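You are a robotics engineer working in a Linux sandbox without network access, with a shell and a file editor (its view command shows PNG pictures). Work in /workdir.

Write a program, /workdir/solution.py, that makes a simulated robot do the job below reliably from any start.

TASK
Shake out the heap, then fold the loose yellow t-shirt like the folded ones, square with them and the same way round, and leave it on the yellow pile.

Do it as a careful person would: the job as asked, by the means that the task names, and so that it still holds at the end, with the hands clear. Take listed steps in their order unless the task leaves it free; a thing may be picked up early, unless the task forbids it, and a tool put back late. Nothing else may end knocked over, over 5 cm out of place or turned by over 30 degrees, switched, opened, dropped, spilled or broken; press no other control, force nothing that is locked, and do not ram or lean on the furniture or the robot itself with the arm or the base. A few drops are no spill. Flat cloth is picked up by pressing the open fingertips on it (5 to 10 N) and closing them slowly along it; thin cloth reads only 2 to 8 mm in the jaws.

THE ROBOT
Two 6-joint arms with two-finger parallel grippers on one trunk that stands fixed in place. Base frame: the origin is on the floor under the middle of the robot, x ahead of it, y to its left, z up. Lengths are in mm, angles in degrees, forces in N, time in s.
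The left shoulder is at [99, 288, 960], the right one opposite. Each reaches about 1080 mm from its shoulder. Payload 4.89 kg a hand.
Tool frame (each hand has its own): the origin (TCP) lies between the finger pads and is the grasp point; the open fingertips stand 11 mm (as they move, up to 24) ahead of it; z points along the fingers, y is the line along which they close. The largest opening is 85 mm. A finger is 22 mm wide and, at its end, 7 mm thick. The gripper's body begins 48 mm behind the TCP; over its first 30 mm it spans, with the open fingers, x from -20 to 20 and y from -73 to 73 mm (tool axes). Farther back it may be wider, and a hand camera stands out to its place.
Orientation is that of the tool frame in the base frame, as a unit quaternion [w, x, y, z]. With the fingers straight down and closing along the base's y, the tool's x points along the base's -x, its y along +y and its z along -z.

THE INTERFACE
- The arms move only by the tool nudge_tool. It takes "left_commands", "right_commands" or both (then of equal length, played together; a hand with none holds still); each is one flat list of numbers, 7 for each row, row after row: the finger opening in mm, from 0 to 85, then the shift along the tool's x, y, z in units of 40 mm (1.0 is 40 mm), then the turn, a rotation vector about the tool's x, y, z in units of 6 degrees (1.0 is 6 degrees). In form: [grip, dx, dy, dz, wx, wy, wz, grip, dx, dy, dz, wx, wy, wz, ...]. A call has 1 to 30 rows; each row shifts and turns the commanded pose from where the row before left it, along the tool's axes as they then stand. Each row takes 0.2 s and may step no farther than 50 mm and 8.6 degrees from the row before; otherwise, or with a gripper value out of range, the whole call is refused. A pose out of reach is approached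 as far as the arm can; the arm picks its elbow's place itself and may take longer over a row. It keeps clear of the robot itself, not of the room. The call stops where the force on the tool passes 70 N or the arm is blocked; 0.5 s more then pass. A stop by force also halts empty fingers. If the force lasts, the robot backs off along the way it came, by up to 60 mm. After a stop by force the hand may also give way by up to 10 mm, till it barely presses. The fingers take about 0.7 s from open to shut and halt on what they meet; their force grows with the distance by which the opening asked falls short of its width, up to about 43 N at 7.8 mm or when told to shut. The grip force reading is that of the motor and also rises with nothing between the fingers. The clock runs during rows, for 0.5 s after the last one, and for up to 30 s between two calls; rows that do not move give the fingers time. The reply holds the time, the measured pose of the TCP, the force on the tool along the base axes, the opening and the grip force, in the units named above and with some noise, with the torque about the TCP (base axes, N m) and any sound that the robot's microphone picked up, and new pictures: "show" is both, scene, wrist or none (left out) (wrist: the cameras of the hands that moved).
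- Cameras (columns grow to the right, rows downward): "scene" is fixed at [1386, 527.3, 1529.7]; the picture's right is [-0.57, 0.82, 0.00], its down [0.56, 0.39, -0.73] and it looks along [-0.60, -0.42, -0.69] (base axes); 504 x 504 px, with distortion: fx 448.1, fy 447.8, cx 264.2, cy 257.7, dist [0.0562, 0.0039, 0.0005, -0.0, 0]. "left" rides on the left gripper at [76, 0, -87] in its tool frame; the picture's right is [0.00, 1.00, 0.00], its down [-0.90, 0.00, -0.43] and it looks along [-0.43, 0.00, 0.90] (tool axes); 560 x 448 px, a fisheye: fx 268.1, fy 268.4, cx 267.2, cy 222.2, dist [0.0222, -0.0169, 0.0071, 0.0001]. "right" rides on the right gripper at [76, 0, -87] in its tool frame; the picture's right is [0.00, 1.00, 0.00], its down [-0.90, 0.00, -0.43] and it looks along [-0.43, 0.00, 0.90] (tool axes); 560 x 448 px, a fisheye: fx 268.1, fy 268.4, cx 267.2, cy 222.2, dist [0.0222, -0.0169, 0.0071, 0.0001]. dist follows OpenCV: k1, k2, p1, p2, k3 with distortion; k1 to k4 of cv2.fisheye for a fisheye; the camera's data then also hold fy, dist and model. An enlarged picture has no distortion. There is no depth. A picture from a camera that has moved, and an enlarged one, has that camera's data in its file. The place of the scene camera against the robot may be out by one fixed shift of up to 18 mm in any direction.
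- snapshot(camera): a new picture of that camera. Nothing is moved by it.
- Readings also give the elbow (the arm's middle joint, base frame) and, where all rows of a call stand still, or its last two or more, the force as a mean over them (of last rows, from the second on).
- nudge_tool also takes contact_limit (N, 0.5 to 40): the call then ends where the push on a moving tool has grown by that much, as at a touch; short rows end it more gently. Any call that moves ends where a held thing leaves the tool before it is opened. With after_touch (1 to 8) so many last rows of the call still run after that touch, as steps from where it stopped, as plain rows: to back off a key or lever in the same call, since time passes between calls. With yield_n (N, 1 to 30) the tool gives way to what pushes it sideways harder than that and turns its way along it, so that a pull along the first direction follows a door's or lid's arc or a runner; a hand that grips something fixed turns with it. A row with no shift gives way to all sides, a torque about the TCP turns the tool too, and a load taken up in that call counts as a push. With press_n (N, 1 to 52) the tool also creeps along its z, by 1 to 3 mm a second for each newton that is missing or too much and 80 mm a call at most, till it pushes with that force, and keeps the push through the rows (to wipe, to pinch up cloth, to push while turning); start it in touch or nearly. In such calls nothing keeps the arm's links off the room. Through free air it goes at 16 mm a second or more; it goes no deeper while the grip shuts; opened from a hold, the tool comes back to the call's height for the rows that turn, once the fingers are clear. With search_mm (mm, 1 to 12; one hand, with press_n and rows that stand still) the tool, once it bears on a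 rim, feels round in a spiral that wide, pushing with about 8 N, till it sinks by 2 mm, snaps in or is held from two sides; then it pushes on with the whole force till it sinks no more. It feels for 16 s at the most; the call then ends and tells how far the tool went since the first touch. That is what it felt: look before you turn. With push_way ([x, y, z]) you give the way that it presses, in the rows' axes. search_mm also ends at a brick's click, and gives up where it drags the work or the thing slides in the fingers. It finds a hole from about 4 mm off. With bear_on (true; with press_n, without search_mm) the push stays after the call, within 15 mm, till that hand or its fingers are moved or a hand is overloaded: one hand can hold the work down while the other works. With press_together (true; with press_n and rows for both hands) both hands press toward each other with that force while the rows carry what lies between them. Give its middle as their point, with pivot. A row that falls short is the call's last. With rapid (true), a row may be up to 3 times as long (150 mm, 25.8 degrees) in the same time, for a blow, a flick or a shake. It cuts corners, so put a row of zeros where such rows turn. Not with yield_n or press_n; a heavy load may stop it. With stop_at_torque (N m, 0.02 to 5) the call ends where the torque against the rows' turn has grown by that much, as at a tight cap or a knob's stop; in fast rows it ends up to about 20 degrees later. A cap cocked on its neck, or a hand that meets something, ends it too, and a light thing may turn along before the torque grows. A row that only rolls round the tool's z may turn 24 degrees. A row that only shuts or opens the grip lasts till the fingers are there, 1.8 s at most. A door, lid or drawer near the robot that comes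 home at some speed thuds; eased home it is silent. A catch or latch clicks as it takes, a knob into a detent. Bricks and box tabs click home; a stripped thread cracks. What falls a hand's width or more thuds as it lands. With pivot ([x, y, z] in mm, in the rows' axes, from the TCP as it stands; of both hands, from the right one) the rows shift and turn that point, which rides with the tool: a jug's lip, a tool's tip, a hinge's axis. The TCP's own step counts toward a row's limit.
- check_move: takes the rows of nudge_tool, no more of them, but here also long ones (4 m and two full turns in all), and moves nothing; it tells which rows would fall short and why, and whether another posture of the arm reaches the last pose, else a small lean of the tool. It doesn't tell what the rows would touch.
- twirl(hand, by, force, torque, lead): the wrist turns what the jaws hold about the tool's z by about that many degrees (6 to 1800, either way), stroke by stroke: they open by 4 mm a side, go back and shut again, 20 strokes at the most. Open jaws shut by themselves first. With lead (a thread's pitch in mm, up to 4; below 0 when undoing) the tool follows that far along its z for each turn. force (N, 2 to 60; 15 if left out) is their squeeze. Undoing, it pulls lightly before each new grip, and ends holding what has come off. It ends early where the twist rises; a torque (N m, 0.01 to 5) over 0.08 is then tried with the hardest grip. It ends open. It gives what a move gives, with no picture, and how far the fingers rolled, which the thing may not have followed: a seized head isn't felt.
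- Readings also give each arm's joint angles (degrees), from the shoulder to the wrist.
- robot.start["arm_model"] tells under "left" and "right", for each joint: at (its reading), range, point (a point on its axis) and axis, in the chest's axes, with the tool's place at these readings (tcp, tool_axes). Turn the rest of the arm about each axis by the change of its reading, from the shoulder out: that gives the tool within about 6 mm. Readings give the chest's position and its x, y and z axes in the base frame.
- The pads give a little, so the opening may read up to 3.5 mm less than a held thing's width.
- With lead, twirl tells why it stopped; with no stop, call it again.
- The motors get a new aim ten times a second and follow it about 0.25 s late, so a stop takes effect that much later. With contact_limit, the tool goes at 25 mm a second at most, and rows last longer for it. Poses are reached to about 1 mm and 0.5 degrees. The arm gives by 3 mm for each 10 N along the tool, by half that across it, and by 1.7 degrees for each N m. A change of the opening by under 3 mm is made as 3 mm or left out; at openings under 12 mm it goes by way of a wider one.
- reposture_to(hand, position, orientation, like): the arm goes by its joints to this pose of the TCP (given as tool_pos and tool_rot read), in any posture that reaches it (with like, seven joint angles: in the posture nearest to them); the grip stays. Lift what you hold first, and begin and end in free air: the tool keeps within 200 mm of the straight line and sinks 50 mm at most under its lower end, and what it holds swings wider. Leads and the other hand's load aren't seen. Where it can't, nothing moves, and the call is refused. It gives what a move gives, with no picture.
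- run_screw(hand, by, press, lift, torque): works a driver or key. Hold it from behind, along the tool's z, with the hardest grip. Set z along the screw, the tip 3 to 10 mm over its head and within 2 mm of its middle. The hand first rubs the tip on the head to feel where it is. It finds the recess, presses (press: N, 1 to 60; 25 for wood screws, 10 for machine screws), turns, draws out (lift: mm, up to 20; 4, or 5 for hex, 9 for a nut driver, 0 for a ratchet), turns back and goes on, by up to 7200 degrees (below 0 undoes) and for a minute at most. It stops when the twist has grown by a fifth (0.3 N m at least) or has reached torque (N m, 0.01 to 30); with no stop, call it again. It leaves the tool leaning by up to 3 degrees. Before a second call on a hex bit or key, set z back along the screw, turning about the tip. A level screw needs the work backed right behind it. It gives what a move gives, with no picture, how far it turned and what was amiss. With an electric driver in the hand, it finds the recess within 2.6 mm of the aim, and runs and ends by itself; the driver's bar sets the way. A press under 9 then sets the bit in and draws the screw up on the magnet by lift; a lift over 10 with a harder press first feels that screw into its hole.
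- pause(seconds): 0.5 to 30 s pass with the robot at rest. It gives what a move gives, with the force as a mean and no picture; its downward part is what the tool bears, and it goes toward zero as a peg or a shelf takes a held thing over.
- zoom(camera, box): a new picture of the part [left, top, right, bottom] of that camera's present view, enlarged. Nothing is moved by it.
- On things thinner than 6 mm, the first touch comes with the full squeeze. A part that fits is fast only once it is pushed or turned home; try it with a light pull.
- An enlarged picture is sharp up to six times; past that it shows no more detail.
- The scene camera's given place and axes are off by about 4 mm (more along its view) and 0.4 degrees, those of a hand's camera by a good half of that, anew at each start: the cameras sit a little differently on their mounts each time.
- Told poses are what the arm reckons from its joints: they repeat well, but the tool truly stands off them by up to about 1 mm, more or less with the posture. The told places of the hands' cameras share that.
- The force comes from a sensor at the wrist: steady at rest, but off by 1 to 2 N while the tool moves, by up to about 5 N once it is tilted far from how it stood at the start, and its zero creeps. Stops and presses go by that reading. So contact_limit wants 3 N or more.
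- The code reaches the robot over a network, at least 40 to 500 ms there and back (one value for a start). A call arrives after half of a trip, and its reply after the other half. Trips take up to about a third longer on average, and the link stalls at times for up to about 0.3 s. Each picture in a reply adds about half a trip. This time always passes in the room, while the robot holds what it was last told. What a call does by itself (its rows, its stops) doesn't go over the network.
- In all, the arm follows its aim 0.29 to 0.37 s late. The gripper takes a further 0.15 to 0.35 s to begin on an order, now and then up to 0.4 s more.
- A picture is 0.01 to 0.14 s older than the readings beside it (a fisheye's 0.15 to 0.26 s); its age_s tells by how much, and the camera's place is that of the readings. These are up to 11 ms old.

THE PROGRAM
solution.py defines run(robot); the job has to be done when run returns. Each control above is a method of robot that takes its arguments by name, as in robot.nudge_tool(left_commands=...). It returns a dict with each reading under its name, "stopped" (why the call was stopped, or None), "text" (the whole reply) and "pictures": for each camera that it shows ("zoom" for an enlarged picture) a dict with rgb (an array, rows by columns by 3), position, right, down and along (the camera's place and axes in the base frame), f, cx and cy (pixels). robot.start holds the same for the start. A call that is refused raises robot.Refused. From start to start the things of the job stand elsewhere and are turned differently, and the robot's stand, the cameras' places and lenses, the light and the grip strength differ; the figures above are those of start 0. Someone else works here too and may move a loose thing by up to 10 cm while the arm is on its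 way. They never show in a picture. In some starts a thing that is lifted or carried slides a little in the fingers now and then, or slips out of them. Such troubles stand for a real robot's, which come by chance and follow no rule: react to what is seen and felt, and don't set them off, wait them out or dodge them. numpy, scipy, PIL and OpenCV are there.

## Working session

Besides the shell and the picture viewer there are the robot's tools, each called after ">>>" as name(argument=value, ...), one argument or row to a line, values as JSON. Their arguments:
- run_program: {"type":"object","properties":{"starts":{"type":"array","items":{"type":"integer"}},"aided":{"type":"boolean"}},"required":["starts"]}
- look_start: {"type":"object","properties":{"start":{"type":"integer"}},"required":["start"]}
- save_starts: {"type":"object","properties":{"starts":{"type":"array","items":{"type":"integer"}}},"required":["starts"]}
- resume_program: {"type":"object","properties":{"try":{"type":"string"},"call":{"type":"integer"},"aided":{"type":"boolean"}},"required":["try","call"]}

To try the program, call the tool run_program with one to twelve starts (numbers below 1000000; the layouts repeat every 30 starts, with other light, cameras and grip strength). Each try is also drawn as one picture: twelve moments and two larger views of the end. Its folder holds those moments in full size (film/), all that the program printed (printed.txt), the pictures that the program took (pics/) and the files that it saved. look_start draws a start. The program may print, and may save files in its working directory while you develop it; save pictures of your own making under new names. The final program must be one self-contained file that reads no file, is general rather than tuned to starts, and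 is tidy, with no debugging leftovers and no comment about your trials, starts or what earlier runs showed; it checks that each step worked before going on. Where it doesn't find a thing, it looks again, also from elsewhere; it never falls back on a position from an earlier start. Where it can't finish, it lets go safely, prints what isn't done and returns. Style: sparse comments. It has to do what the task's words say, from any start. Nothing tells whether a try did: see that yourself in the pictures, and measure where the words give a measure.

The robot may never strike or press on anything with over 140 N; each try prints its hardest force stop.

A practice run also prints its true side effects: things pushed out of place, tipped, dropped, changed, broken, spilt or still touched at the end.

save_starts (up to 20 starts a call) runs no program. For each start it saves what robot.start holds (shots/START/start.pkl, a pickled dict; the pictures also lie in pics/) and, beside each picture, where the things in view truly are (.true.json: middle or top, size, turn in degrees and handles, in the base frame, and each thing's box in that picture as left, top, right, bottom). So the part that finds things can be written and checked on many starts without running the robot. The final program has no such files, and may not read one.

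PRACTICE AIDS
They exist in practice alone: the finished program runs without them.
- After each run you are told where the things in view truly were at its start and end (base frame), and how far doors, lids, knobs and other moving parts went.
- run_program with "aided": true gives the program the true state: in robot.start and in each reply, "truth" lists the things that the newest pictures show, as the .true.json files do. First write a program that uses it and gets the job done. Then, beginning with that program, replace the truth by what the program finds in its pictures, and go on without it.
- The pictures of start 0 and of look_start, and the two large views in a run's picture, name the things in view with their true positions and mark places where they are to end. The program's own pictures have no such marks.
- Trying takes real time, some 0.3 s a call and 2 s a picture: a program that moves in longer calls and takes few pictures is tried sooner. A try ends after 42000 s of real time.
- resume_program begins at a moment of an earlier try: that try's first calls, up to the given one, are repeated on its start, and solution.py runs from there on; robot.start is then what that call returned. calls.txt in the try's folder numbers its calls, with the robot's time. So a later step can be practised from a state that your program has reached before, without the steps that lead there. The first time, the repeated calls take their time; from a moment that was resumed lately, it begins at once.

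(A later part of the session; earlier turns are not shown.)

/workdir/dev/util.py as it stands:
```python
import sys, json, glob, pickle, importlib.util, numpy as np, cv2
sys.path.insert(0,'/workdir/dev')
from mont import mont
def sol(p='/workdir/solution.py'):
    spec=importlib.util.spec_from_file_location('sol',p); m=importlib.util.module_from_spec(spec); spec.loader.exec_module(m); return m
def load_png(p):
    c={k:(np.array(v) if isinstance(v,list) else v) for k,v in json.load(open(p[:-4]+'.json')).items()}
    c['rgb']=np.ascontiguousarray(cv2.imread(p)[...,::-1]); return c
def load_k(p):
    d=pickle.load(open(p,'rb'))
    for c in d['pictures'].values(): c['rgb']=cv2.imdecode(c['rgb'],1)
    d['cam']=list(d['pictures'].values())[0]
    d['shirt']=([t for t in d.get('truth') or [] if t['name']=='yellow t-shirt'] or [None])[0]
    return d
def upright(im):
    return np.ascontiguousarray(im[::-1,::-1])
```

>>> run_program(
  starts=[1,2,4,3,5,6,7,8,10,14,15,17],
  aided=true,
)

```text
start 1: the program ran to its end; ended at 169 s after 57 calls; force stops 0; side effects: none; picture: runs/017_start1/film.png
truly, at the start (base frame, mm): yellow pile top [747.0, -98.0, 808.0], turned -82.0 degrees; yellow t-shirt middle [794.0, 331.0, 772.0], its own corners (two of the hem, then the upper outer ends) [[879.0, 346.0, 742.0], [802.0, 327.0, 741.0], [746.0, 429.0, 741.0], [851.0, 257.0, 741.0]], the middle of its top edge [704.0, 358.0, 742.0], 21% lying open; folded yellow t-shirt middle [759.0, -213.0, 777.0], turned -80.0 degrees; folded yellow t-shirt middle [770.0, -201.0, 756.0], turned -83.0 degrees; shirt board middle [763.0, -207.0, 743.0], turned -82.0 degrees
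truly, at the end (base frame, mm): yellow pile top [747.0, -98.0, 808.0], turned -82.0 degrees; yellow t-shirt middle [736.0, -214.0, 805.0], its own corners (two of the hem, then the upper outer ends) [[794.0, -187.0, 806.0], [850.0, -203.0, 808.0], [791.0, -206.0, 806.0], [803.0, -218.0, 788.0]], the middle of its top edge [753.0, -282.0, 812.0], 24% lying open; folded yellow t-shirt middle [758.0, -213.0, 777.0], turned -80.0 degrees; folded yellow t-shirt middle [769.0, -201.0, 756.0], turned -83.0 degrees; shirt board middle [763.0, -207.0, 743.0], turned -82.0 degrees

start 2: the program ran to its end; ended at 150 s after 54 calls; force stops 0; side effects: none; picture: runs/017_start2/film.png
truly, at the start (base frame, mm): yellow pile top [826.0, -170.0, 808.0], turned -104.0 degrees; yellow t-shirt middle [794.0, 331.0, 772.0], its own corners (two of the hem, then the upper outer ends) [[879.0, 346.0, 742.0], [802.0, 327.0, 741.0], [746.0, 429.0, 741.0], [851.0, 257.0, 741.0]], the middle of its top edge [704.0, 358.0, 742.0], 21% lying open; folded yellow t-shirt middle [793.0, -280.0, 777.0], turned -103.0 degrees; folded yellow t-shirt middle [803.0, -280.0, 756.0], turned -106.0 degrees; shirt board middle [799.0, -276.0, 743.0], turned -104.0 degrees
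truly, at the end (base frame, mm): yellow pile top [826.0, -170.0, 808.0], turned -104.0 degrees; yellow t-shirt middle [774.0, -277.0, 803.0], its own corners (two of the hem, then the upper outer ends) [[871.0, -229.0, 804.0], [843.0, -302.0, 809.0], [776.0, -340.0, 802.0], [807.0, -213.0, 799.0]], the middle of its top edge [882.0, -303.0, 791.0], 25% lying open; folded yellow t-shirt middle [793.0, -280.0, 777.0], turned -103.0 degrees; folded yellow t-shirt middle [803.0, -280.0, 756.0], turned -106.0 degrees; shirt board middle [799.0, -276.0, 743.0], turned -104.0 degrees

start 4: the program ran to its end; ended at 164 s after 55 calls; force stops 0; side effects: none; picture: runs/017_start4/film.png
truly, at the start (base frame, mm): yellow pile top [743.0, -160.0, 808.0], turned -83.0 degrees; yellow t-shirt middle [796.0, 349.0, 772.0], its own corners (two of the hem, then the upper outer ends) [[711.0, 334.0, 742.0], [788.0, 353.0, 741.0], [844.0, 251.0, 741.0], [739.0, 423.0, 741.0]], the middle of its top edge [886.0, 322.0, 742.0], 20% lying open; folded yellow t-shirt middle [752.0, -274.0, 777.0], turned -82.0 degrees
truly, at the end (base frame, mm): yellow pile top [743.0, -160.0, 808.0], turned -83.0 degrees; yellow t-shirt middle [728.0, -278.0, 798.0], its own corners (two of the hem, then the upper outer ends) [[779.0, -250.0, 796.0], [777.0, -308.0, 795.0], [797.0, -305.0, 794.0], [804.0, -255.0, 788.0]], the middle of its top edge [858.0, -256.0, 789.0], 35% lying open; folded yellow t-shirt middle [752.0, -274.0, 777.0], turned -82.0 degrees; folded yellow t-shirt middle [764.0, -264.0, 756.0], turned -84.0 degrees; shirt board middle [757.0, -269.0, 743.0], turned -83.0 degrees

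start 3: the program ran to its end; ended at 148 s after 57 calls; force stops 0; side effects: none; picture: runs/017_start3/film.png
truly, at the start (base frame, mm): yellow pile top [822.0, -82.0, 808.0], turned -99.0 degrees; yellow t-shirt middle [792.0, 354.0, 772.0], its own corners (two of the hem, then the upper outer ends) [[802.0, 397.0, 741.0], [821.0, 348.0, 742.0], [804.0, 241.0, 741.0], [738.0, 392.0, 741.0]], the middle of its top edge [790.0, 319.0, 783.0], 20% lying open
truly, at the end (base frame, mm): yellow pile top [822.0, -82.0, 808.0], turned -99.0 degrees; yellow t-shirt middle [632.0, 172.0, 744.0], its own corners (two of the hem, then the upper outer ends) [[689.0, 185.0, 755.0], [683.0, 134.0, 745.0], [698.0, 137.0, 743.0], [660.0, 260.0, 750.0]], the middle of its top edge [750.0, 188.0, 742.0], 25% lying open; shirt board middle [805.0, -190.0, 743.0], turned -99.0 degrees; folded yellow t-shirt middle [799.0, -194.0, 777.0], turned -98.0 degrees; folded yellow t-shirt middle [809.0, -198.0, 756.0], turned -100.0 degrees
not done: an arm was held up

start 5: the program ran to its end; ended at 164 s after 54 calls; force stops 0; side effects: none; picture: runs/017_start5/film.png
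truly, at the start (base frame, mm): yellow pile top [818.0, -157.0, 808.0], turned -109.0 degrees; yellow t-shirt middle [794.0, 331.0, 772.0], its own corners (two of the hem, then the upper outer ends) [[879.0, 346.0, 742.0], [802.0, 327.0, 741.0], [746.0, 429.0, 741.0], [851.0, 257.0, 741.0]], the middle of its top edge [704.0, 358.0, 742.0], 21% lying open; folded yellow t-shirt middle [776.0, -264.0, 777.0], turned -108.0 degrees; folded yellow t-shirt middle [785.0, -263.0, 756.0], turned -110.0 degrees
truly, at the end (base frame, mm): yellow pile top [818.0, -157.0, 808.0], turned -109.0 degrees; yellow t-shirt middle [756.0, -256.0, 802.0], its own corners (two of the hem, then the upper outer ends) [[833.0, -258.0, 798.0], [817.0, -287.0, 804.0], [786.0, -325.0, 804.0], [824.0, -230.0, 799.0]], the middle of its top edge [866.0, -292.0, 789.0], 29% lying open; folded yellow t-shirt middle [775.0, -264.0, 777.0], turned -108.0 degrees; folded yellow t-shirt middle [785.0, -263.0, 756.0], turned -110.0 degrees; shirt board middle [782.0, -261.0, 743.0], turned -109.0 degrees

start 6: the program ran to its end; ended at 200 s after 71 calls; force stops 0; side effects: none; picture: runs/017_start6/film.png
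truly, at the start (base frame, mm): yellow pile top [800.0, -196.0, 808.0], turned -75.0 degrees; yellow t-shirt middle [798.0, 326.0, 772.0], its own corners (two of the hem, then the upper outer ends) [[788.0, 283.0, 741.0], [769.0, 332.0, 742.0], [786.0, 439.0, 741.0], [852.0, 288.0, 741.0]], the middle of its top edge [800.0, 361.0, 783.0], 19% lying open; folded yellow t-shirt middle [825.0, -308.0, 777.0], turned -74.0 degrees
truly, at the end (base frame, mm): yellow pile top [800.0, -196.0, 808.0], turned -75.0 degrees; yellow t-shirt middle [811.0, -324.0, 806.0], its own corners (two of the hem, then the upper outer ends) [[878.0, -294.0, 792.0], [866.0, -320.0, 799.0], [814.0, -416.0, 786.0], [845.0, -248.0, 801.0]], the middle of its top edge [917.0, -319.0, 789.0], 23% lying open; folded yellow t-shirt middle [824.0, -308.0, 777.0], turned -74.0 degrees; folded yellow t-shirt middle [834.0, -297.0, 756.0], turned -76.0 degrees; shirt board middle [828.0, -302.0, 743.0], turned -75.0 degrees

start 7: the program ran to its end; ended at 178 s after 64 calls; force stops 0; side effects: none; picture: runs/017_start7/film.png
truly, at the start (base frame, mm): yellow pile top [777.0, -160.0, 808.0], turned -64.0 degrees; yellow t-shirt middle [794.0, 331.0, 772.0], its own corners (two of the hem, then the upper outer ends) [[879.0, 346.0, 742.0], [802.0, 327.0, 741.0], [746.0, 429.0, 741.0], [851.0, 257.0, 741.0]], the middle of its top edge [704.0, 358.0, 742.0], 21% lying open; folded yellow t-shirt middle [822.0, -266.0, 777.0], turned -63.0 degrees; folded yellow t-shirt middle [829.0, -261.0, 756.0], turned -65.0 degrees; shirt board middle [825.0, -259.0, 743.0], turned -64.0 degrees
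truly, at the end (base frame, mm): yellow pile top [777.0, -160.0, 808.0], turned -64.0 degrees; yellow t-shirt middle [631.0, 156.0, 746.0], its own corners (two of the hem, then the upper outer ends) [[702.0, 168.0, 754.0], [695.0, 136.0, 756.0], [664.0, 111.0, 755.0], [686.0, 206.0, 750.0]], the middle of its top edge [742.0, 159.0, 742.0], 24% lying open; shirt board middle [825.0, -259.0, 743.0], turned -64.0 degrees; folded yellow t-shirt middle [829.0, -261.0, 756.0], turned -65.0 degrees; folded yellow t-shirt middle [822.0, -266.0, 777.0], turned -63.0 degrees
not done: an arm was held up

start 8: the program ran to its end; ended at 188 s after 68 calls; force stops 0; side effects: none; picture: runs/017_start8/film.png
truly, at the start (base frame, mm): yellow pile top [745.0, -111.0, 808.0], turned -58.0 degrees; yellow t-shirt middle [794.0, 331.0, 772.0], its own corners (two of the hem, then the upper outer ends) [[879.0, 346.0, 742.0], [802.0, 327.0, 741.0], [746.0, 429.0, 741.0], [851.0, 257.0, 741.0]], the middle of its top edge [704.0, 359.0, 742.0], 21% lying open; folded yellow t-shirt middle [801.0, -211.0, 777.0], turned -57.0 degrees; folded yellow t-shirt middle [806.0, -206.0, 756.0], turned -60.0 degrees; shirt board middle [803.0, -204.0, 743.0], turned -58.0 degrees
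truly, at the end (base frame, mm): yellow pile top [745.0, -111.0, 808.0], turned -58.0 degrees; yellow t-shirt middle [775.0, -227.0, 803.0], its own corners (two of the hem, then the upper outer ends) [[826.0, -192.0, 809.0], [841.0, -209.0, 798.0], [843.0, -242.0, 804.0], [771.0, -137.0, 805.0]], the middle of its top edge [870.0, -165.0, 789.0], 26% lying open; folded yellow t-shirt middle [801.0, -211.0, 777.0], turned -57.0 degrees; folded yellow t-shirt middle [806.0, -206.0, 756.0], turned -60.0 degrees; shirt board middle [803.0, -204.0, 743.0], turned -58.0 degrees

start 10: the program ran to its end; ended at 152 s after 54 calls; force stops 0; side effects: none; picture: runs/017_start10/film.png
truly, at the start (base frame, mm): yellow pile top [865.0, -150.0, 808.0], turned -112.0 degrees; yellow t-shirt middle [794.0, 331.0, 772.0], its own corners (two of the hem, then the upper outer ends) [[879.0, 346.0, 742.0], [802.0, 327.0, 741.0], [746.0, 429.0, 741.0], [851.0, 257.0, 741.0]], the middle of its top edge [704.0, 358.0, 742.0], 21% lying open; folded yellow t-shirt middle [818.0, -254.0, 777.0], turned -110.0 degrees; folded yellow t-shirt middle [827.0, -251.0, 756.0], turned -113.0 degrees
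truly, at the end (base frame, mm): yellow pile top [865.0, -150.0, 808.0], turned -112.0 degrees; yellow t-shirt middle [792.0, -249.0, 804.0], its own corners (two of the hem, then the upper outer ends) [[883.0, -267.0, 809.0], [913.0, -327.0, 803.0], [827.0, -258.0, 797.0], [840.0, -244.0, 788.0]], the middle of its top edge [752.0, -319.0, 810.0], 27% lying open; folded yellow t-shirt middle [818.0, -254.0, 777.0], turned -110.0 degrees; folded yellow t-shirt middle [827.0, -251.0, 756.0], turned -113.0 degrees; shirt board middle [825.0, -252.0, 743.0], turned -112.0 degrees

start 14: the program ran to its end; ended at 182 s after 68 calls; force stops 0; side effects: none; picture: runs/017_start14/film.png
truly, at the start (base frame, mm): yellow pile top [789.0, -183.0, 808.0], turned -93.0 degrees; yellow t-shirt middle [792.0, 354.0, 772.0], its own corners (two of the hem, then the upper outer ends) [[802.0, 397.0, 741.0], [821.0, 348.0, 742.0], [804.0, 241.0, 741.0], [738.0, 392.0, 741.0]], the middle of its top edge [790.0, 319.0, 783.0], 20% lying open; folded yellow t-shirt middle [779.0, -298.0, 777.0], turned -92.0 degrees; folded yellow t-shirt middle [789.0, -296.0, 756.0], turned -94.0 degrees; shirt board middle [784.0, -293.0, 743.0], turned -93.0 degrees
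truly, at the end (base frame, mm): yellow pile top [789.0, -183.0, 808.0], turned -93.0 degrees; yellow t-shirt middle [765.0, -321.0, 807.0], its own corners (two of the hem, then the upper outer ends) [[802.0, -346.0, 805.0], [809.0, -351.0, 796.0], [776.0, -390.0, 796.0], [821.0, -292.0, 805.0]], the middle of its top edge [859.0, -385.0, 790.0], 23% lying open; folded yellow t-shirt middle [778.0, -298.0, 777.0], turned -92.0 degrees; folded yellow t-shirt middle [789.0, -296.0, 756.0], turned -94.0 degrees; shirt board middle [784.0, -293.0, 743.0], turned -93.0 degrees

start 15: the program ran to its end; ended at 169 s after 64 calls; force stops 0; side effects: none; picture: runs/017_start15/film.png
truly, at the start (base frame, mm): yellow pile top [747.0, -135.0, 808.0], turned -58.0 degrees; yellow t-shirt middle [794.0, 331.0, 772.0], its own corners (two of the hem, then the upper outer ends) [[879.0, 346.0, 742.0], [802.0, 327.0, 741.0], [746.0, 429.0, 741.0], [851.0, 257.0, 741.0]], the middle of its top edge [704.0, 358.0, 742.0], 21% lying open; folded yellow t-shirt middle [803.0, -235.0, 777.0], turned -57.0 degrees; folded yellow t-shirt middle [808.0, -230.0, 756.0], turned -60.0 degrees; shirt board middle [805.0, -228.0, 743.0], turned -58.0 degrees
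truly, at the end (base frame, mm): yellow pile top [747.0, -135.0, 808.0], turned -58.0 degrees; yellow t-shirt middle [637.0, 158.0, 746.0], its own corners (two of the hem, then the upper outer ends) [[702.0, 167.0, 750.0], [697.0, 126.0, 755.0], [659.0, 68.0, 761.0], [694.0, 189.0, 750.0]], the middle of its top edge [755.0, 160.0, 742.0], 26% lying open; folded yellow t-shirt middle [803.0, -235.0, 777.0], turned -57.0 degrees; folded yellow t-shirt middle [808.0, -230.0, 756.0], turned -60.0 degrees; shirt board middle [805.0, -228.0, 743.0], turned -58.0 degrees

start 17: the program ran to its end; ended at 147 s after 42 calls; force stops 0; side effects: none; picture: runs/017_start17/film.png
truly, at the start (base frame, mm): yellow pile top [840.0, -179.0, 808.0], turned -104.0 degrees; yellow t-shirt middle [796.0, 349.0, 772.0], its own corners (two of the hem, then the upper outer ends) [[711.0, 334.0, 742.0], [788.0, 353.0, 741.0], [844.0, 251.0, 741.0], [739.0, 423.0, 741.0]], the middle of its top edge [886.0, 322.0, 742.0], 20% lying open
truly, at the end (base frame, mm): yellow pile top [840.0, -179.0, 808.0], turned -104.0 degrees; yellow t-shirt middle [809.0, 247.0, 754.0], its own corners (two of the hem, then the upper outer ends) [[684.0, 6.0, 742.0], [758.0, 187.0, 741.0], [920.0, 454.0, 749.0], [772.0, 280.0, 768.0]], the middle of its top edge [817.0, 294.0, 741.0], 40% lying open; folded yellow t-shirt middle [807.0, -289.0, 777.0], turned -103.0 degrees; folded yellow t-shirt middle [816.0, -290.0, 756.0], turned -106.0 degrees; shirt board middle [813.0, -286.0, 743.0], turned -104.0 degrees
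not done: the shirt would not lie flat
```

```bash
cd /workdir; for s in 1 2 4 3 5 6 7 8 10 14 15 17; do echo "=== $s"; grep -v "^  call\|^      T\|^PIC\|^pinch\|^wall" runs/017_start$s/log.txt | cut -c1-230; done; cat dev/rows.py dev/mont.py; ls runs/017_start2
```

```text
=== 1
variant {'closing': -35, 'sleeve': 60, 'iron': 0, 'fold': 558, 'half': 62, 'lean': 60}
pile [757.9, -210.5] 10.05 771.78 0.98 72.0
fit [475.9, 351.1] 21.24 180.94 0.27 1424.0 sleeves [0.0, 250.8] print 0.0 last None
step trail
fit [497.6, 287.5] 340.6 321.53 0.52 600.0 sleeves [246.3, 248.9] print 1868.0 last trail
step ends
span 448.89 504.74
fit [619.0, 253.8] 353.23 616.61 0.74 992.0 sleeves [250.7, 239.3] print 0.0 last ends
step hem
span 271.78 286.78
fit [993.4, 150.5] 170.47 583.1 0.94 2780.0 sleeves [255.2, 195.9] print 0.0 last hem
body [161.2, 165.0, 163.6, 166.5, 164.3, 162.2]
collar [578.2, 215.0] 0.84
shirt [997.6, 152.3] 171.49 fit [992.2, 149.5] 170.28 572.75 hem -0.56 [[161, 158], [164, 167], [164, 162], [236, 182], [200, 174]]
plan [324.7, 227.4] [334.8, 42.0] 20 52.25
collar [580.8, 220.0] 0.56
shirt [1001.0, 141.3] 164.31 fit [1014.0, 206.8] 173.34 347.79 hem -3.44 [[101, 140], [114, 151], [128, 140], [139, 145], [148, 163]]
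plan [313.5, 132.3] [329.3, 67.7] 20 41.82
strip [997.5, 140.7] 170.87 72.55 105.16 out [354.7, -130.7] 27.01 short 35.64
strip [995.3, 150.5] 174.56 77.66 92.56 out [202.8, -90.7] 5.47 short 30.07
slide [995.3, 150.5] 174.56 [956.9, 154.1] 174.56
strip [965.2, 161.3] 175.91 71.81 94.87 out [288.6, -94.4] 5.04 short -0.88
clamp 386.88 80.23
EMPTY
pile [758.4, -210.9] 9.9 771.88 0.97 48.0
packet [545.2, 146.8] -3.95 length 218.51 width 177.06 135.45 out 3.31
deep 32.6
far 220
pile [747.7, -213.7] 190.18 409.07 0.98 3924.0
=== 2
variant {'closing': -5, 'sleeve': 42, 'iron': 0, 'fold': 558, 'half': 62, 'lean': 45}
pile [794.1, -281.5] -12.7 777.81 0.98 56.0
fit [1004.5, 601.7] 251.28 216.27 0.19 588.0 sleeves [0.0, 229.8] print 0.0 last None
step trail
fit [848.0, -37.6] 82.97 249.16 0.33 592.0 sleeves [159.5, 0.0] print 0.0 last trail
step ends
span 422.23 470.55
fit [623.6, 205.6] 0.85 668.3 0.72 1256.0 sleeves [258.2, 240.0] print 0.0 last ends
step hem
span 271.84 286.84
fit [1000.0, 156.0] 177.92 744.06 0.94 516.0 sleeves [242.0, 199.2] print 0.0 last hem
body [160.5, 161.9, 160.7, 162.0, 160.9, 159.8]
collar [578.3, 180.5] 0.78
shirt [1001.7, 156.4] 176.74 fit [1000.1, 156.3] 178.07 746.5 hem 1.72 [[165, 160], [164, 161], [166, 155], [236, 175], [178, 175]]
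plan [315.7, 223.5] [330.3, 30.0] 28 20.67
collar [581.6, 175.9] 0.85
shirt [1004.0, 138.8] 174.98 fit [1004.5, 137.9] 175.94 424.17 hem 0.12 [[88, 162], [88, 161], [89, 155], [89, 181], [88, 173]]
plan [323.3, 172.8] [334.1, 42.0] 20 33.08
strip [1000.1, 158.4] 180.47 82.09 75.28 out [387.3, -88.8] 13.88 short 33.07
slide [1000.1, 158.4] 180.47 [957.7, 158.0] 180.47
strip [968.1, 161.7] 181.27 79.45 76.91 out [354.3, -84.2] 7.17 short 1.18
clamp 384.74 70
pile [792.7, -283.7] -12.46 769.02 0.97 36.0
packet [556.3, 154.3] 2.85 length 218.66 width 164.07 157.93 out 15.89
deep 22.66
far 200
pile [775.4, -280.3] 345.98 328.15 0.99 6044.0
=== 4
variant {'closing': -35, 'sleeve': 42, 'iron': 1, 'fold': 558, 'half': 70, 'lean': 60}
pile [752.3, -278.5] 8.51 752.09 0.99 460.0
fit [811.9, 16.3] 94.14 184.28 0.23 68.0 sleeves [0, 0] print 0.0 last None
step trail
fit [514.0, 369.8] 327.32 277.95 0.56 500.0 sleeves [233.0, 252.4] print 1848.0 last trail
step ends
span 440.56 493.71
fit [620.3, 249.9] 356.91 687.94 0.73 1812.0 sleeves [244.6, 255.1] print 0.0 last ends
step hem
span 284.58 299.58
fit [987.6, 150.4] 178.36 681.29 0.99 7192.0 sleeves [253.7, 250.5] print 0.0 last hem
body [164.4, 164.1, 164.1, 164.4, 163.9, 164.6]
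collar [584.7, 165.9] 0.63
shirt [1008.3, 149.0] 177.72 fit [986.5, 150.9] 178.52 688.2 hem 1.64 [[165, 168], [165, 163], [165, 163], [233, 223], [208, 208]]
plan [327.6, 230.7] [336.3, 42.0] 20 22.72
collar [584.6, 166.5] 0.68
shirt [1007.4, 134.2] 175.64 fit [1002.3, 138.2] 178.07 363.5 hem -0.35 [[109, 162], [113, 158], [118, 157], [118, 223], [115, 192]]
plan [331.1, 216.9] [338.0, 42.0] 20 23.39
strip [1008.6, 137.7] 178.09 96.4 105.8 out [251.2, 106.1] 3.59 short 41.8
slide [1008.6, 137.7] 178.09 [955.0, 139.5] 178.09
strip [959.2, 142.7] 178.95 92.34 103.86 out [347.3, -111.0] 7.89 short -7.75
clamp 375.88 88.54
pile [753.4, -277.8] 8.74 771.27 0.99 232.0
packet [562.4, 147.2] 0.74 length 241.18 width 206.76 204.69 out 2.25
deep 18.69
far 220
pile [704.0, -290.1] 94.2 -83.33 0.99 21292.0
=== 3
variant {'closing': -35, 'sleeve': 60, 'iron': 1, 'fold': 610, 'half': 62, 'lean': 45}
pile [800.0, -192.3] -7.41 753.24 0.97 152.0
fit [566.8, 97.6] 45.9 143.06 0.23 520.0 sleeves [0, 0] print 0.0 last None
step trail
fit [570.8, 74.7] 50.37 219.5 0.45 1260.0 sleeves [0.0, 156.2] print 0.0 last trail
step ends
span 409.55 468.14
fit [639.6, 208.1] 357.64 585.16 0.69 816.0 sleeves [245.8, 232.9] print 0.0 last ends
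step hem
span 279.08 294.08
fit [987.5, 168.7] 175.19 619.34 0.94 2532.0 sleeves [254.2, 217.1] print 0.0 last hem
body [154.7, 163.4, 155.9, 160.3, 160.9, 157.3]
collar [579.1, 174.4] 0.63
shirt [1003.1, 174.8] -179.94 fit [987.6, 168.6] 175.16 619.4 hem 7.09 [[153, 165], [155, 163], [151, 167], [204, 220], [208, 166]]
plan [337.3, 206.4] [341.1, 42.0] 20 44.33
collar [581.5, 175.6] 0.62
shirt [1005.2, 161.4] 178.09 fit [1002.6, 162.0] -183.74 388.73 hem 2.44 [[95, 164], [99, 164], [104, 166], [104, 222], [102, 170]]
plan [325.6, 217.1] [335.3, 42.0] 20 24.14
strip [993.8, 182.3] 181.2 87.67 100.55 out [221.9, 99.7] 4.73 short 26.85
slide [993.8, 182.3] 181.2 [959.3, 181.6] 181.2
strip [965.5, 183.4] 181.6 85.56 99.2 out [186.3, 96.2] 4.38 short -1.34
clamp 383.0 84.01
pile [797.7, -194.2] -7.82 764.62 0.98 76.0
packet [613.7, 176.5] 3.78 length 237.76 width 192.24 185.63 out 11.1
slide [403.2, 162.5] 3.78 [325.4, 157.4] 3.78
pile [798.0, -192.7] 352.37 775.47 0.98 84.0
packet [548.6, 144.4] 23.93 length 241.86 width 183.55 -6.29 out 122.07
slide [355.8, 58.8] 23.93 [331.7, 48.2] 23.93
pile [798.0, -192.1] 352.33 768.3 0.97 60.0
packet [575.1, 87.8] 39.18 length 226.74 width 78.67 169.57 out 43.62
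deep -41.56
    ["left hand out of reach, approached as far as the arm can: row 5 (row 5: the arm would meet the robot's body; short by 5.0 mm and 0.0 degrees)"]
    ["left hand out of reach, approached as far as the arm can: row 1 (row 1: the arm would meet the robot's body; short by 3.0 mm and 0.0 degrees)"]
    ["left hand out of reach, approached as far as the arm can: row 2 (row 2: the arm would meet the robot's body; short by 37.0 mm and 0.0 degrees)"]
=== 5
variant {'closing': -35, 'sleeve': 42, 'iron': 0, 'fold': 558, 'half': 70, 'lean': 35}
pile [775.0, -265.7] 342.47 773.29 0.96 20.0
fit [474.6, 349.1] 21.78 186.83 0.26 1272.0 sleeves [0.0, 250.6] print 0.0 last None
step trail
fit [460.8, 280.6] 342.89 361.95 0.53 1516.0 sleeves [242.1, 231.9] print 1164.0 last trail
step ends
span 426.05 475.47
fit [626.8, 231.5] 4.61 745.24 0.7 372.0 sleeves [250.3, 236.6] print 0.0 last ends
step hem
span 283.74 298.81
fit [1002.6, 148.6] 179.86 678.47 0.94 924.0 sleeves [223.4, 242.6] print 0.0 last hem
body [160.7, 159.3, 156.9, 161.2, 155.0, 161.0]
collar [582.9, 167.4] 0.81
shirt [1006.4, 146.5] 177.17 fit [1002.9, 148.2] 179.57 683.53 hem 1.25 [[162, 157], [162, 157], [163, 154], [222, 213], [147, 171]]
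plan [322.5, 211.6] [333.8, 42.0] 20 21.15
collar [585.7, 161.8] 0.78
shirt [1008.6, 131.3] 175.88 fit [1007.7, 135.9] 179.2 494.75 hem -1.03 [[84, 159], [89, 158], [92, 157], [96, 221], [99, 182]]
plan [322.2, 211.1] [333.6, 42.0] 20 30.37
strip [1005.0, 149.8] 179.52 81.93 92.98 out [391.8, -98.9] 5.23 short 38.0
slide [1005.0, 149.8] 179.52 [956.3, 150.2] 179.52
strip [966.8, 146.3] 179.04 79.69 91.04 out [356.5, -97.7] 7.11 short -0.12
clamp 383.15 75.71
pile [775.4, -265.2] 342.48 758.0 0.94 16.0
packet [559.2, 147.7] 1.11 length 218.23 width 184.54 181.15 out 2.44
deep 21.44
far 220
pile [736.3, -256.7] 252.32 194.18 0.96 10976.0
=== 6
variant {'closing': -5, 'sleeve': 60, 'iron': 0, 'fold': 558, 'half': 62, 'lean': 60}
pile [825.5, -312.3] 16.11 751.95 0.99 460.0
fit [783.2, 660.1] 249.84 187.22 0.23 708.0 sleeves [247.6, 0.0] print 0.0 last None
step trail
fit [400.5, 259.2] 353.15 291.76 0.68 520.0 sleeves [230.8, 246.6] print 0.0 last trail
step ends
span 431.21 485.97
fit [1068.8, 357.8] 222.51 604.76 0.56 2288.0 sleeves [197.7, 247.3] print 0.0 last ends
step sleeves
span 402.19 442.27
fit [651.0, 207.1] 1.27 640.15 0.68 796.0 sleeves [250.3, 235.4] print 0.0 last sleeves
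step hem
span 268.21 283.21
fit [991.6, 140.0] 180.07 576.89 0.9 1164.0 sleeves [173.6, 250.4] print 0.0 last hem
body [151.9, 156.1, 151.9, 160.2, 149.8, 162.2]
collar [579.6, 157.5] 0.61
shirt [991.6, 141.1] -179.79 fit [991.6, 140.0] 180.07 576.88 hem -0.39 [[155, 157], [153, 157], [148, 164], [160, 242], [174, 156]]
plan [312.1, 147.7] [328.6, 52.3] 20 19.65
collar [585.3, 139.7] 0.67
shirt [1008.9, 123.1] 177.76 fit [988.9, 124.9] -182.53 461.16 hem 21.24 [[84, 162], [83, 163], [73, 169], [63, 233], [84, 202]]
plan [329.2, 229.8] [337.1, 42.0] 20 29.77
strip [1010.7, 136.0] 175.72 82.72 70.56 out [392.2, 101.6] 31.81 short 44.83
strip [998.5, 127.5] 171.81 82.95 72.39 out [356.0, 85.1] 12.23 short 35.66
slide [998.5, 127.5] 171.81 [953.3, 134.0] 171.81
strip [960.7, 120.5] 169.25 82.17 72.8 out [338.4, 87.1] 13.47 short 0.28
clamp 395.75 70
pile [825.2, -311.7] 16.28 775.19 0.98 136.0
packet [562.8, 199.1] -16.44 length 218.59 width 157.77 180.18 out 18.59
slide [360.4, 258.9] -16.44 [328.5, 268.3] -16.44
pile [825.2, -311.6] 16.18 773.93 0.99 232.0
packet [558.3, 196.0] -3.17 length 183.82 width 152.98 103.7 out 52.16
deep 20.26
far 165
pile [825.0, -311.2] 16.03 460.47 0.99 5268.0
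=== 7
variant {'closing': -35, 'sleeve': 42, 'iron': 1, 'fold': 610, 'half': 62, 'lean': 60}
pile [821.3, -266.3] 27.17 725.36 0.94 0.0
fit [980.8, 630.3] 258.63 192.15 0.19 1680.0 sleeves [0.0, 234.9] print 0.0 last None
step trail
fit [588.4, 50.9] 60.72 152.47 0.42 2428.0 sleeves [0.0, 155.6] print 0.0 last trail
step ends
span 393.86 470.2
fit [1060.0, 357.0] 225.81 432.56 0.48 456.0 sleeves [193.8, 251.3] print 0.0 last ends
step sleeves
span 400.25 445.3
fit [668.5, 175.0] 3.0 584.58 0.65 740.0 sleeves [239.4, 228.8] print 0.0 last sleeves
step hem
span 288.65 303.65
fit [996.1, 164.3] 179.2 649.0 0.92 172.0 sleeves [237.1, 221.1] print 0.0 last hem
body [159.3, 157.0, 158.1, 156.1, 157.0, 155.3]
collar [580.1, 177.4] 0.72
shirt [1003.9, 164.9] 178.31 fit [996.1, 164.4] 179.05 641.81 hem 9.55 [[158, 162], [160, 154], [161, 151], [222, 190], [168, 148]]
plan [323.7, 217.2] [334.3, 42.0] 20 31.8
collar [583.0, 167.8] 0.75
shirt [1006.4, 146.1] 177.07 fit [1004.5, 145.9] 177.31 423.95 hem 4.41 [[86, 164], [90, 159], [92, 158], [95, 208], [96, 165]]
plan [327.5, 206.9] [336.2, 42.0] 20 43.94
strip [1000.7, 166.6] 181.1 82.59 93.0 out [382.8, -100.8] 7.38 short 33.78
slide [1000.7, 166.6] 181.1 [957.4, 165.8] 181.1
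strip [967.9, 170.4] 181.68 79.66 91.4 out [345.1, -97.8] 7.23 short 1.02
clamp 385.25 76.09
pile [819.6, -266.4] 26.94 712.53 0.94 0.0
packet [611.9, 161.5] 2.3 length 228.27 width 177.8 184.37 out 3.32
slide [401.1, 153.0] 2.3 [327.7, 150.1] 2.3
pile [819.9, -264.1] 27.11 711.33 0.94 0.0
packet [543.0, 115.6] 27.43 length 246.4 width 172.37 35.6 out 102.14
slide [355.7, 18.4] 27.43 [334.4, 7.3] 27.43
pile [819.9, -264.4] 27.07 702.25 0.94 0.0
packet [568.6, 78.8] 38.07 length 226.21 width 72.56 149.89 out 48.02
deep -31.48
    ["left hand out of reach, approached as far as the arm can: row 6 (row 6: the arm would meet the robot's body; short by 37.0 mm and 0.0 degrees)"]
    ["left hand out of reach, approached as far as the arm can: row 2 (row 2: the arm would meet the robot's body; short by 37.0 mm and 0.0 degrees)"]
    ["left hand out of reach, approached as far as the arm can: row 2 (row 2: the arm would meet the robot's body; short by 37.0 mm and 0.0 degrees)"]
=== 8
variant {'closing': -35, 'sleeve': 60, 'iron': 0, 'fold': 558, 'half': 70, 'lean': 45}
pile [800.4, -210.0] 33.18 754.65 0.95 0.0
fit [1019.9, 591.9] 248.79 212.91 0.2 504.0 sleeves [0.0, 228.0] print 0.0 last None
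step trail
fit [597.9, 68.9] 50.52 282.61 0.35 160.0 sleeves [0.0, 147.6] print 0.0 last trail
step ends
span 414.62 465.8
fit [634.3, 224.5] 355.46 580.21 0.71 1728.0 sleeves [247.4, 235.1] print 64.0 last ends
step hem
span 284.89 299.89
fit [993.6, 150.3] 175.44 720.19 0.93 1328.0 sleeves [250.6, 204.8] print 0.0 last hem
body [160.2, 161.7, 162.0, 163.1, 162.9, 158.5]
collar [580.9, 184.0] 0.64
shirt [1003.6, 151.3] 175.57 fit [993.5, 150.3] 175.44 719.85 hem 7.16 [[161, 163], [163, 162], [164, 156], [236, 179], [197, 146]]
plan [322.1, 226.2] [333.6, 42.0] 20 30.73
collar [584.5, 173.6] 0.77
shirt [1006.5, 132.7] 174.46 fit [1005.0, 134.3] 175.22 379.88 hem 1.67 [[85, 162], [89, 163], [94, 161], [96, 219], [100, 158]]
plan [317.4, 198.1] [331.2, 42.0] 20 38.08
strip [993.7, 154.0] 179.86 78.23 89.21 out [377.9, -105.1] 15.63 short 26.69
strip [992.9, 158.6] 181.61 80.42 85.24 out [197.4, 85.1] 2.33 short 26.09
slide [992.9, 158.6] 181.61 [959.5, 157.7] 181.61
strip [966.4, 157.7] 181.37 77.69 86.25 out [200.5, 85.0] 2.97 short -0.52
clamp 383.17 70.75
pile [800.0, -209.7] 33.13 734.16 0.95 0.0
packet [563.2, 145.0] 3.12 length 230.2 width 172.0 175.08 out 1.71
slide [352.5, 133.5] 3.12 [338.8, 132.8] 3.12
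pile [799.7, -209.7] 33.1 728.44 0.95 8.0
packet [560.9, 146.3] 2.56 length 219.38 width 171.37 174.91 out 1.41
slide [350.1, 136.8] 2.56 [340.1, 136.4] 2.56
pile [800.1, -209.9] 33.09 732.58 0.95 0.0
packet [562.5, 146.4] 2.52 length 207.78 width 171.2 175.14 out 1.9
deep 16.44
far 220
pile [797.2, -212.5] 35.51 359.99 0.99 4956.0
=== 10
variant {'closing': -5, 'sleeve': 42, 'iron': 0, 'fold': 558, 'half': 62, 'lean': 45}
pile [820.0, -254.1] 339.95 757.63 0.95 24.0
fit [475.2, 352.2] 21.08 179.88 0.26 1452.0 sleeves [0.0, 250.1] print 0.0 last None
step trail
fit [1101.0, 95.2] 163.43 322.33 0.32 1064.0 sleeves [220.5, 246.8] print 0.0 last trail
step ends
span 420.58 465.32
fit [634.2, 223.4] 355.96 619.28 0.69 1148.0 sleeves [254.7, 233.2] print 0.0 last ends
step hem
span 282.78 297.78
fit [988.8, 150.2] 175.46 718.55 0.95 1160.0 sleeves [248.3, 223.9] print 0.0 last hem
body [159.9, 162.1, 160.7, 161.1, 161.5, 160.7]
collar [576.2, 181.8] 0.7
shirt [999.1, 151.6] 175.91 fit [988.9, 150.2] 175.45 718.71 hem 7.88 [[161, 160], [162, 159], [163, 160], [232, 219], [199, 152]]
plan [320.1, 221.9] [332.6, 30.0] 20 19.62
collar [588.1, 277.6] 0.33
shirt [989.1, 137.6] 164.69 fit [1002.0, 206.7] 174.2 369.26 hem -6.81 [[99, 144], [108, 145], [125, 130], [144, 160], [153, 116]]
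plan [322.8, 150.9] [333.9, 49.1] 20 20.53
strip [978.9, 160.5] 176.42 80.36 99.3 out [306.5, -112.6] 16.8 short 12.63
strip [973.2, 169.7] 180.88 84.71 83.86 out [301.8, -94.9] 10.9 short 6.28
clamp 389.36 70
pile [818.3, -254.6] 339.95 759.56 0.96 44.0
packet [548.9, 140.9] -2.42 length 233.12 width 178.2 150.92 out 2.3
deep 30.49
far 180
pile [817.5, -253.8] 161.76 283.29 1.0 5056.0
=== 14
variant {'closing': -35, 'sleeve': 60, 'iron': 1, 'fold': 558, 'half': 62, 'lean': 35}
pile [779.7, -299.7] 358.57 751.56 0.97 52.0
fit [805.6, 259.5] 49.31 131.39 0.19 1724.0 sleeves [0, 0] print 0.0 last None
step trail
fit [691.3, -10.6] 97.07 201.91 0.45 2112.0 sleeves [0.0, 252.0] print 0.0 last trail
step ends
span 387.42 435.64
fit [650.2, 221.7] 356.69 480.96 0.65 2380.0 sleeves [240.1, 230.0] print 0.0 last ends
step hem
span 276.91 291.91
fit [1004.0, 143.3] 173.86 675.33 0.94 1256.0 sleeves [249.1, 219.6] print 0.0 last hem
body [157.4, 160.6, 159.6, 161.0, 162.3, 159.2]
collar [584.1, 176.6] 0.73
shirt [1007.0, 145.0] 175.72 fit [1003.7, 143.4] 173.88 673.36 hem 0.22 [[158, 162], [157, 163], [159, 163], [226, 223], [175, 152]]
plan [319.9, 214.7] [332.5, 42.0] 20 36.97
collar [587.0, 167.3] 0.79
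shirt [1009.4, 131.2] 175.12 fit [1010.1, 135.4] 176.23 344.35 hem -0.54 [[96, 161], [96, 165], [91, 167], [89, 236], [88, 162]]
plan [306.5, 213.2] [325.7, 42.0] 20 63.52
strip [1000.9, 139.3] 175.78 74.3 84.08 out [9.8, -94.2] 20.48 short 34.97
strip [1016.0, 150.1] 177.09 72.78 84.73 out [404.9, -87.5] 1.53 short 49.51
slide [1016.0, 150.1] 177.09 [952.6, 153.3] 177.09
strip [957.9, 144.8] 175.92 67.73 83.44 out [111.7, -77.5] 5.95 short -8.18
clamp 378.84 70
pile [778.7, -300.7] -1.31 754.88 0.94 4.0
packet [560.9, 187.0] -7.12 length 206.64 width 165.61 167.38 out 3.46
slide [351.5, 213.1] -7.12 [334.7, 215.2] -7.12
pile [779.3, -299.3] 358.64 760.88 0.96 8.0
packet [557.3, 190.1] -9.03 length 192.3 width 166.5 166.47 out 4.43
slide [348.9, 223.2] -9.03 [333.7, 225.6] -9.03
pile [779.0, -298.8] -1.41 761.85 0.95 4.0
packet [562.8, 184.1] 10.85 length 181.65 width 160.11 63.27 out 70.41
deep 7.63
EMPTY
far 220
pile [779.6, -301.7] -0.65 424.23 0.99 6016.0
=== 15
variant {'closing': -5, 'sleeve': 42, 'iron': 0, 'fold': 610, 'half': 70, 'lean': 45}
pile [799.9, -233.5] 32.95 778.85 0.96 12.0
fit [993.0, 619.4] 255.32 195.01 0.2 1304.0 sleeves [0.0, 232.2] print 0.0 last None
step trail
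fit [472.3, 372.5] 328.27 220.96 0.49 6364.0 sleeves [252.0, 214.9] print 316.0 last trail
step ends
span 424.87 470.34
fit [641.3, 215.7] -1.35 713.11 0.73 1548.0 sleeves [254.8, 242.2] print 1056.0 last ends
step hem
span 283.91 298.91
fit [991.6, 153.9] 179.65 713.48 0.97 3060.0 sleeves [235.9, 254.1] print 0.0 last hem
body [164.3, 157.8, 160.7, 161.4, 159.1, 163.0]
collar [581.3, 172.9] 0.67
shirt [1004.7, 150.9] 177.02 fit [991.3, 153.8] 179.58 708.04 hem 4.29 [[165, 162], [164, 158], [166, 157], [237, 213], [187, 200]]
plan [325.4, 222.7] [335.2, 30.0] 28 23.16
collar [582.0, 168.8] 0.65
shirt [1004.9, 138.9] 175.95 fit [1003.9, 154.7] 181.06 394.15 hem 0.59 [[97, 158], [96, 156], [96, 158], [93, 224], [92, 185]]
plan [329.5, 220.1] [337.2, 42.0] 20 25.89
strip [1005.7, 150.4] 177.74 87.82 87.67 out [385.7, -92.5] 4.81 short 39.04
slide [1005.7, 150.4] 177.74 [955.7, 152.3] 177.74
strip [962.0, 161.1] 179.32 86.04 86.94 out [345.1, -92.8] 5.89 short -4.97
clamp 377.88 71.0
pile [799.9, -234.2] 33.0 777.5 0.97 32.0
packet [610.0, 165.9] -0.2 length 235.83 width 178.13 190.08 out 2.8
slide [399.0, 166.7] -0.2 [331.2, 166.9] -0.2
pile [799.7, -233.6] 32.94 763.67 0.97 12.0
packet [541.7, 123.1] 26.07 length 257.14 width 177.14 38.33 out 111.55
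slide [352.2, 30.4] 26.07 [333.7, 21.3] 26.07
pile [799.6, -233.6] 32.89 760.88 0.97 16.0
packet [559.2, 93.4] 27.15 length 234.57 width 84.6 183.24 out 43.87
deep -10.29
EMPTY
far 220
pile [800.0, -233.0] 33.01 779.34 0.96 20.0
=== 17
variant {'closing': -5, 'sleeve': 42, 'iron': 1, 'fold': 558, 'half': 62, 'lean': 60}
pile [802.7, -291.3] 347.19 752.38 0.99 468.0
fit [803.0, 14.7] 93.28 184.96 0.22 108.0 sleeves [0, 0] print 0.0 last None
step trail
fit [1087.9, 105.7] 156.67 264.24 0.34 1264.0 sleeves [261.5, 0.0] print 0.0 last trail
step ends
span 333.98 379.61
fit [763.8, 374.3] 280.09 288.77 0.33 244.0 sleeves [155.5, 0.0] print 0.0 last ends
step trail
fit [1131.2, 299.5] 173.75 220.16 0.32 4508.0 sleeves [250.0, 0.0] print 0.0 last trail
step ends
span 389.74 455.5
fit [788.6, 399.9] 272.19 194.07 0.51 4844.0 sleeves [163.3, 0.0] print 0.0 last ends
step trail
fit [466.1, 438.6] 9.36 210.75 0.34 348.0 sleeves [0.0, 236.0] print 0.0 last trail
step trail
fit [528.9, 330.2] 292.68 238.54 0.41 1044.0 sleeves [253.8, 0.0] print 0.0 last trail
step trail
fit [833.7, 61.6] 114.37 354.66 0.44 644.0 sleeves [0.0, 253.4] print 0.0 last trail
# rows.py OUT RUN MM box tagpattern starts... : one row per start
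import sys, glob, re
sys.path.insert(0,'/workdir/dev')
from util import *
from ortho import ortho
out,run,mm,box,pat=sys.argv[1:6]; box=tuple(int(v) for v in box.split(','))
rows=[]
for s in sys.argv[6:]:
    fs=[f for f in sorted(glob.glob(f'/workdir/runs/{run}_start{s}/k*.pkl')) if re.search(r'_(%s)\.pkl'%pat,f)]
    ims=[]
    for f in fs:
        im=ortho(load_k(f),box,mm=float(mm),grid=False)[0]
        cv2.putText(im,'s%s %s'%(s,f.split('/')[-1][:-4]),(2,12),0,0.4,(0,0,0),3);cv2.putText(im,'s%s %s'%(s,f.split('/')[-1][:-4]),(2,12),0,0.4,(255,255,255),1)
        ims.append(im)
    if ims: rows.append(np.hstack(ims))
W=max(r.shape[1] for r in rows)
cv2.imwrite(out,np.vstack([np.pad(r,((0,2),(0,W-r.shape[1]),(0,0))) for r in rows]))
import sys, cv2, numpy as np
def mont(files, out, cols=4, w=None, labels=None):
    ims=[cv2.imread(f) if isinstance(f,str) else f for f in files]
    if w: ims=[cv2.resize(i,(w,int(i.shape[0]*w/i.shape[1])),interpolation=cv2.INTER_AREA) for i in ims]
    H=max(i.shape[0] for i in ims); W=max(i.shape[1] for i in ims)
    rows=(len(ims)+cols-1)//cols
    o=np.zeros((rows*H,cols*W,3),np.uint8)
    for k,i in enumerate(ims):
        i=i.copy()
        l=labels[k] if labels else (files[k][-28:] if isinstance(files[k],str) else str(k))
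        cv2.putText(i,l,(3,14),0,0.45,(0,0,0),3); cv2.putText(i,l,(3,14),0,0.45,(255,255,255),1)
        o[k//cols*H:k//cols*H+i.shape[0],k%cols*W:k%cols*W+i.shape[1]]=i
    cv2.imwrite(out,o)
if __name__=='__main__':
    mont(sys.argv[4:],sys.argv[1],int(sys.argv[2]),int(sys.argv[3]) or None)
calls.txt
film
film.png
k01_pile.pkl
k02_spread.pkl
k03_spread.pkl
k04_spread.pkl
k05_spread.pkl
k06_side.pkl
k07_strip.pkl
k08_strip.pkl
k09_clamp_scene.pkl
k10_half_scene.pkl
k11_pile.pkl
k12_half.pkl
k13_clamp_scene.pkl
k14_carry_scene.pkl
k15_laid_scene.pkl
k16_end.pkl
k17_end_scene.pkl
log.txt
pics
printed.txt
solution.py
```

```bash
cd /workdir; cat dev/util.py dev/ortho.py; python dev/rows.py /tmp/a.png 017 2.0 520,1060,-130,440 'side|strip|half' 1 2 4 3 5 6; python dev/rows.py /tmp/b.png 017 2.0 520,1060,-130,440 'side|strip|half' 7 8 10 14 15
```

```text
import sys, json, glob, pickle, importlib.util, numpy as np, cv2
sys.path.insert(0,'/workdir/dev')
from mont import mont
def sol(p='/workdir/solution.py'):
    spec=importlib.util.spec_from_file_location('sol',p); m=importlib.util.module_from_spec(spec); spec.loader.exec_module(m); return m
def load_png(p):
    c={k:(np.array(v) if isinstance(v,list) else v) for k,v in json.load(open(p[:-4]+'.json')).items()}
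    c['rgb']=np.ascontiguousarray(cv2.imread(p)[...,::-1]); return c
def load_k(p):
    d=pickle.load(open(p,'rb'))
    for c in d['pictures'].values(): c['rgb']=cv2.imdecode(c['rgb'],1)
    d['cam']=list(d['pictures'].values())[0]
    d['shirt']=([t for t in d.get('truth') or [] if t['name']=='yellow t-shirt'] or [None])[0]
    return d
def upright(im):
    return np.ascontiguousarray(im[::-1,::-1])
import sys, glob, re
sys.path.insert(0,'/workdir/dev')
from util import *
S=sol()
def ortho(d, box=(600,1100,-120,560), z=744, mm=1.0, marks=True, grid=True):
    x0,x1,y0,y1=box
    xs=np.arange(x1,x0,-mm); ys=np.arange(y1,y0,-mm)
    G=np.stack(np.meshgrid(xs,ys,indexing='ij'),-1)
    px=S.project(d['cam'],np.dstack([G,np.full(G.shape[:2],z)])).astype(np.float32)
    im=cv2.remap(d['cam']['rgb'],px[...,0],px[...,1],cv2.INTER_CUBIC)[...,::-1].copy()
    P=lambda p:(int(round((y1-p[1])/mm)),int(round((x1-p[0])/mm)))
    if grid:
        for x in range(int(np.ceil(x0/100))*100,x1+1,100):
            for y in range(int(np.ceil(y0/100))*100,y1+1,100):
                cv2.drawMarker(im,P((x,y)),(255,0,0),cv2.MARKER_CROSS,7,1)
            cv2.putText(im,str(x),(2,P((x,0))[1]+4),0,0.35,(255,0,0),1)
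        for y in range(int(np.ceil(y0/100))*100,y1+1,100):
            cv2.putText(im,str(y),(P((0,y))[0]-10,im.shape[0]-4),0,0.35,(255,0,0),1)
    t=d.get('shirt')
    if marks and t:
        for i,c in enumerate(t['own_corners']):
            cv2.circle(im,P(c),3,(0,0,255),-1); cv2.putText(im,str(i),(P(c)[0]+4,P(c)[1]),0,0.45,(0,0,255),1)
        cv2.circle(im,P(t['neck']),3,(255,0,255),-1)
    return im,P
if __name__=='__main__':
    files=[]
    for p in sys.argv[5:]:
        files+=sorted(glob.glob(p),key=lambda s:[int(x) for x in re.findall(r'\d+',s)])
    box=tuple(int(v) for v in sys.argv[4].split(','))
    ims=[ortho(load_k(f),box,mm=float(sys.argv[3]))[0] for f in files]
    mont(ims,sys.argv[1],int(sys.argv[2]),None,[re.sub(r'runs/\d+_start','s',f)[:-4] for f in files])
```

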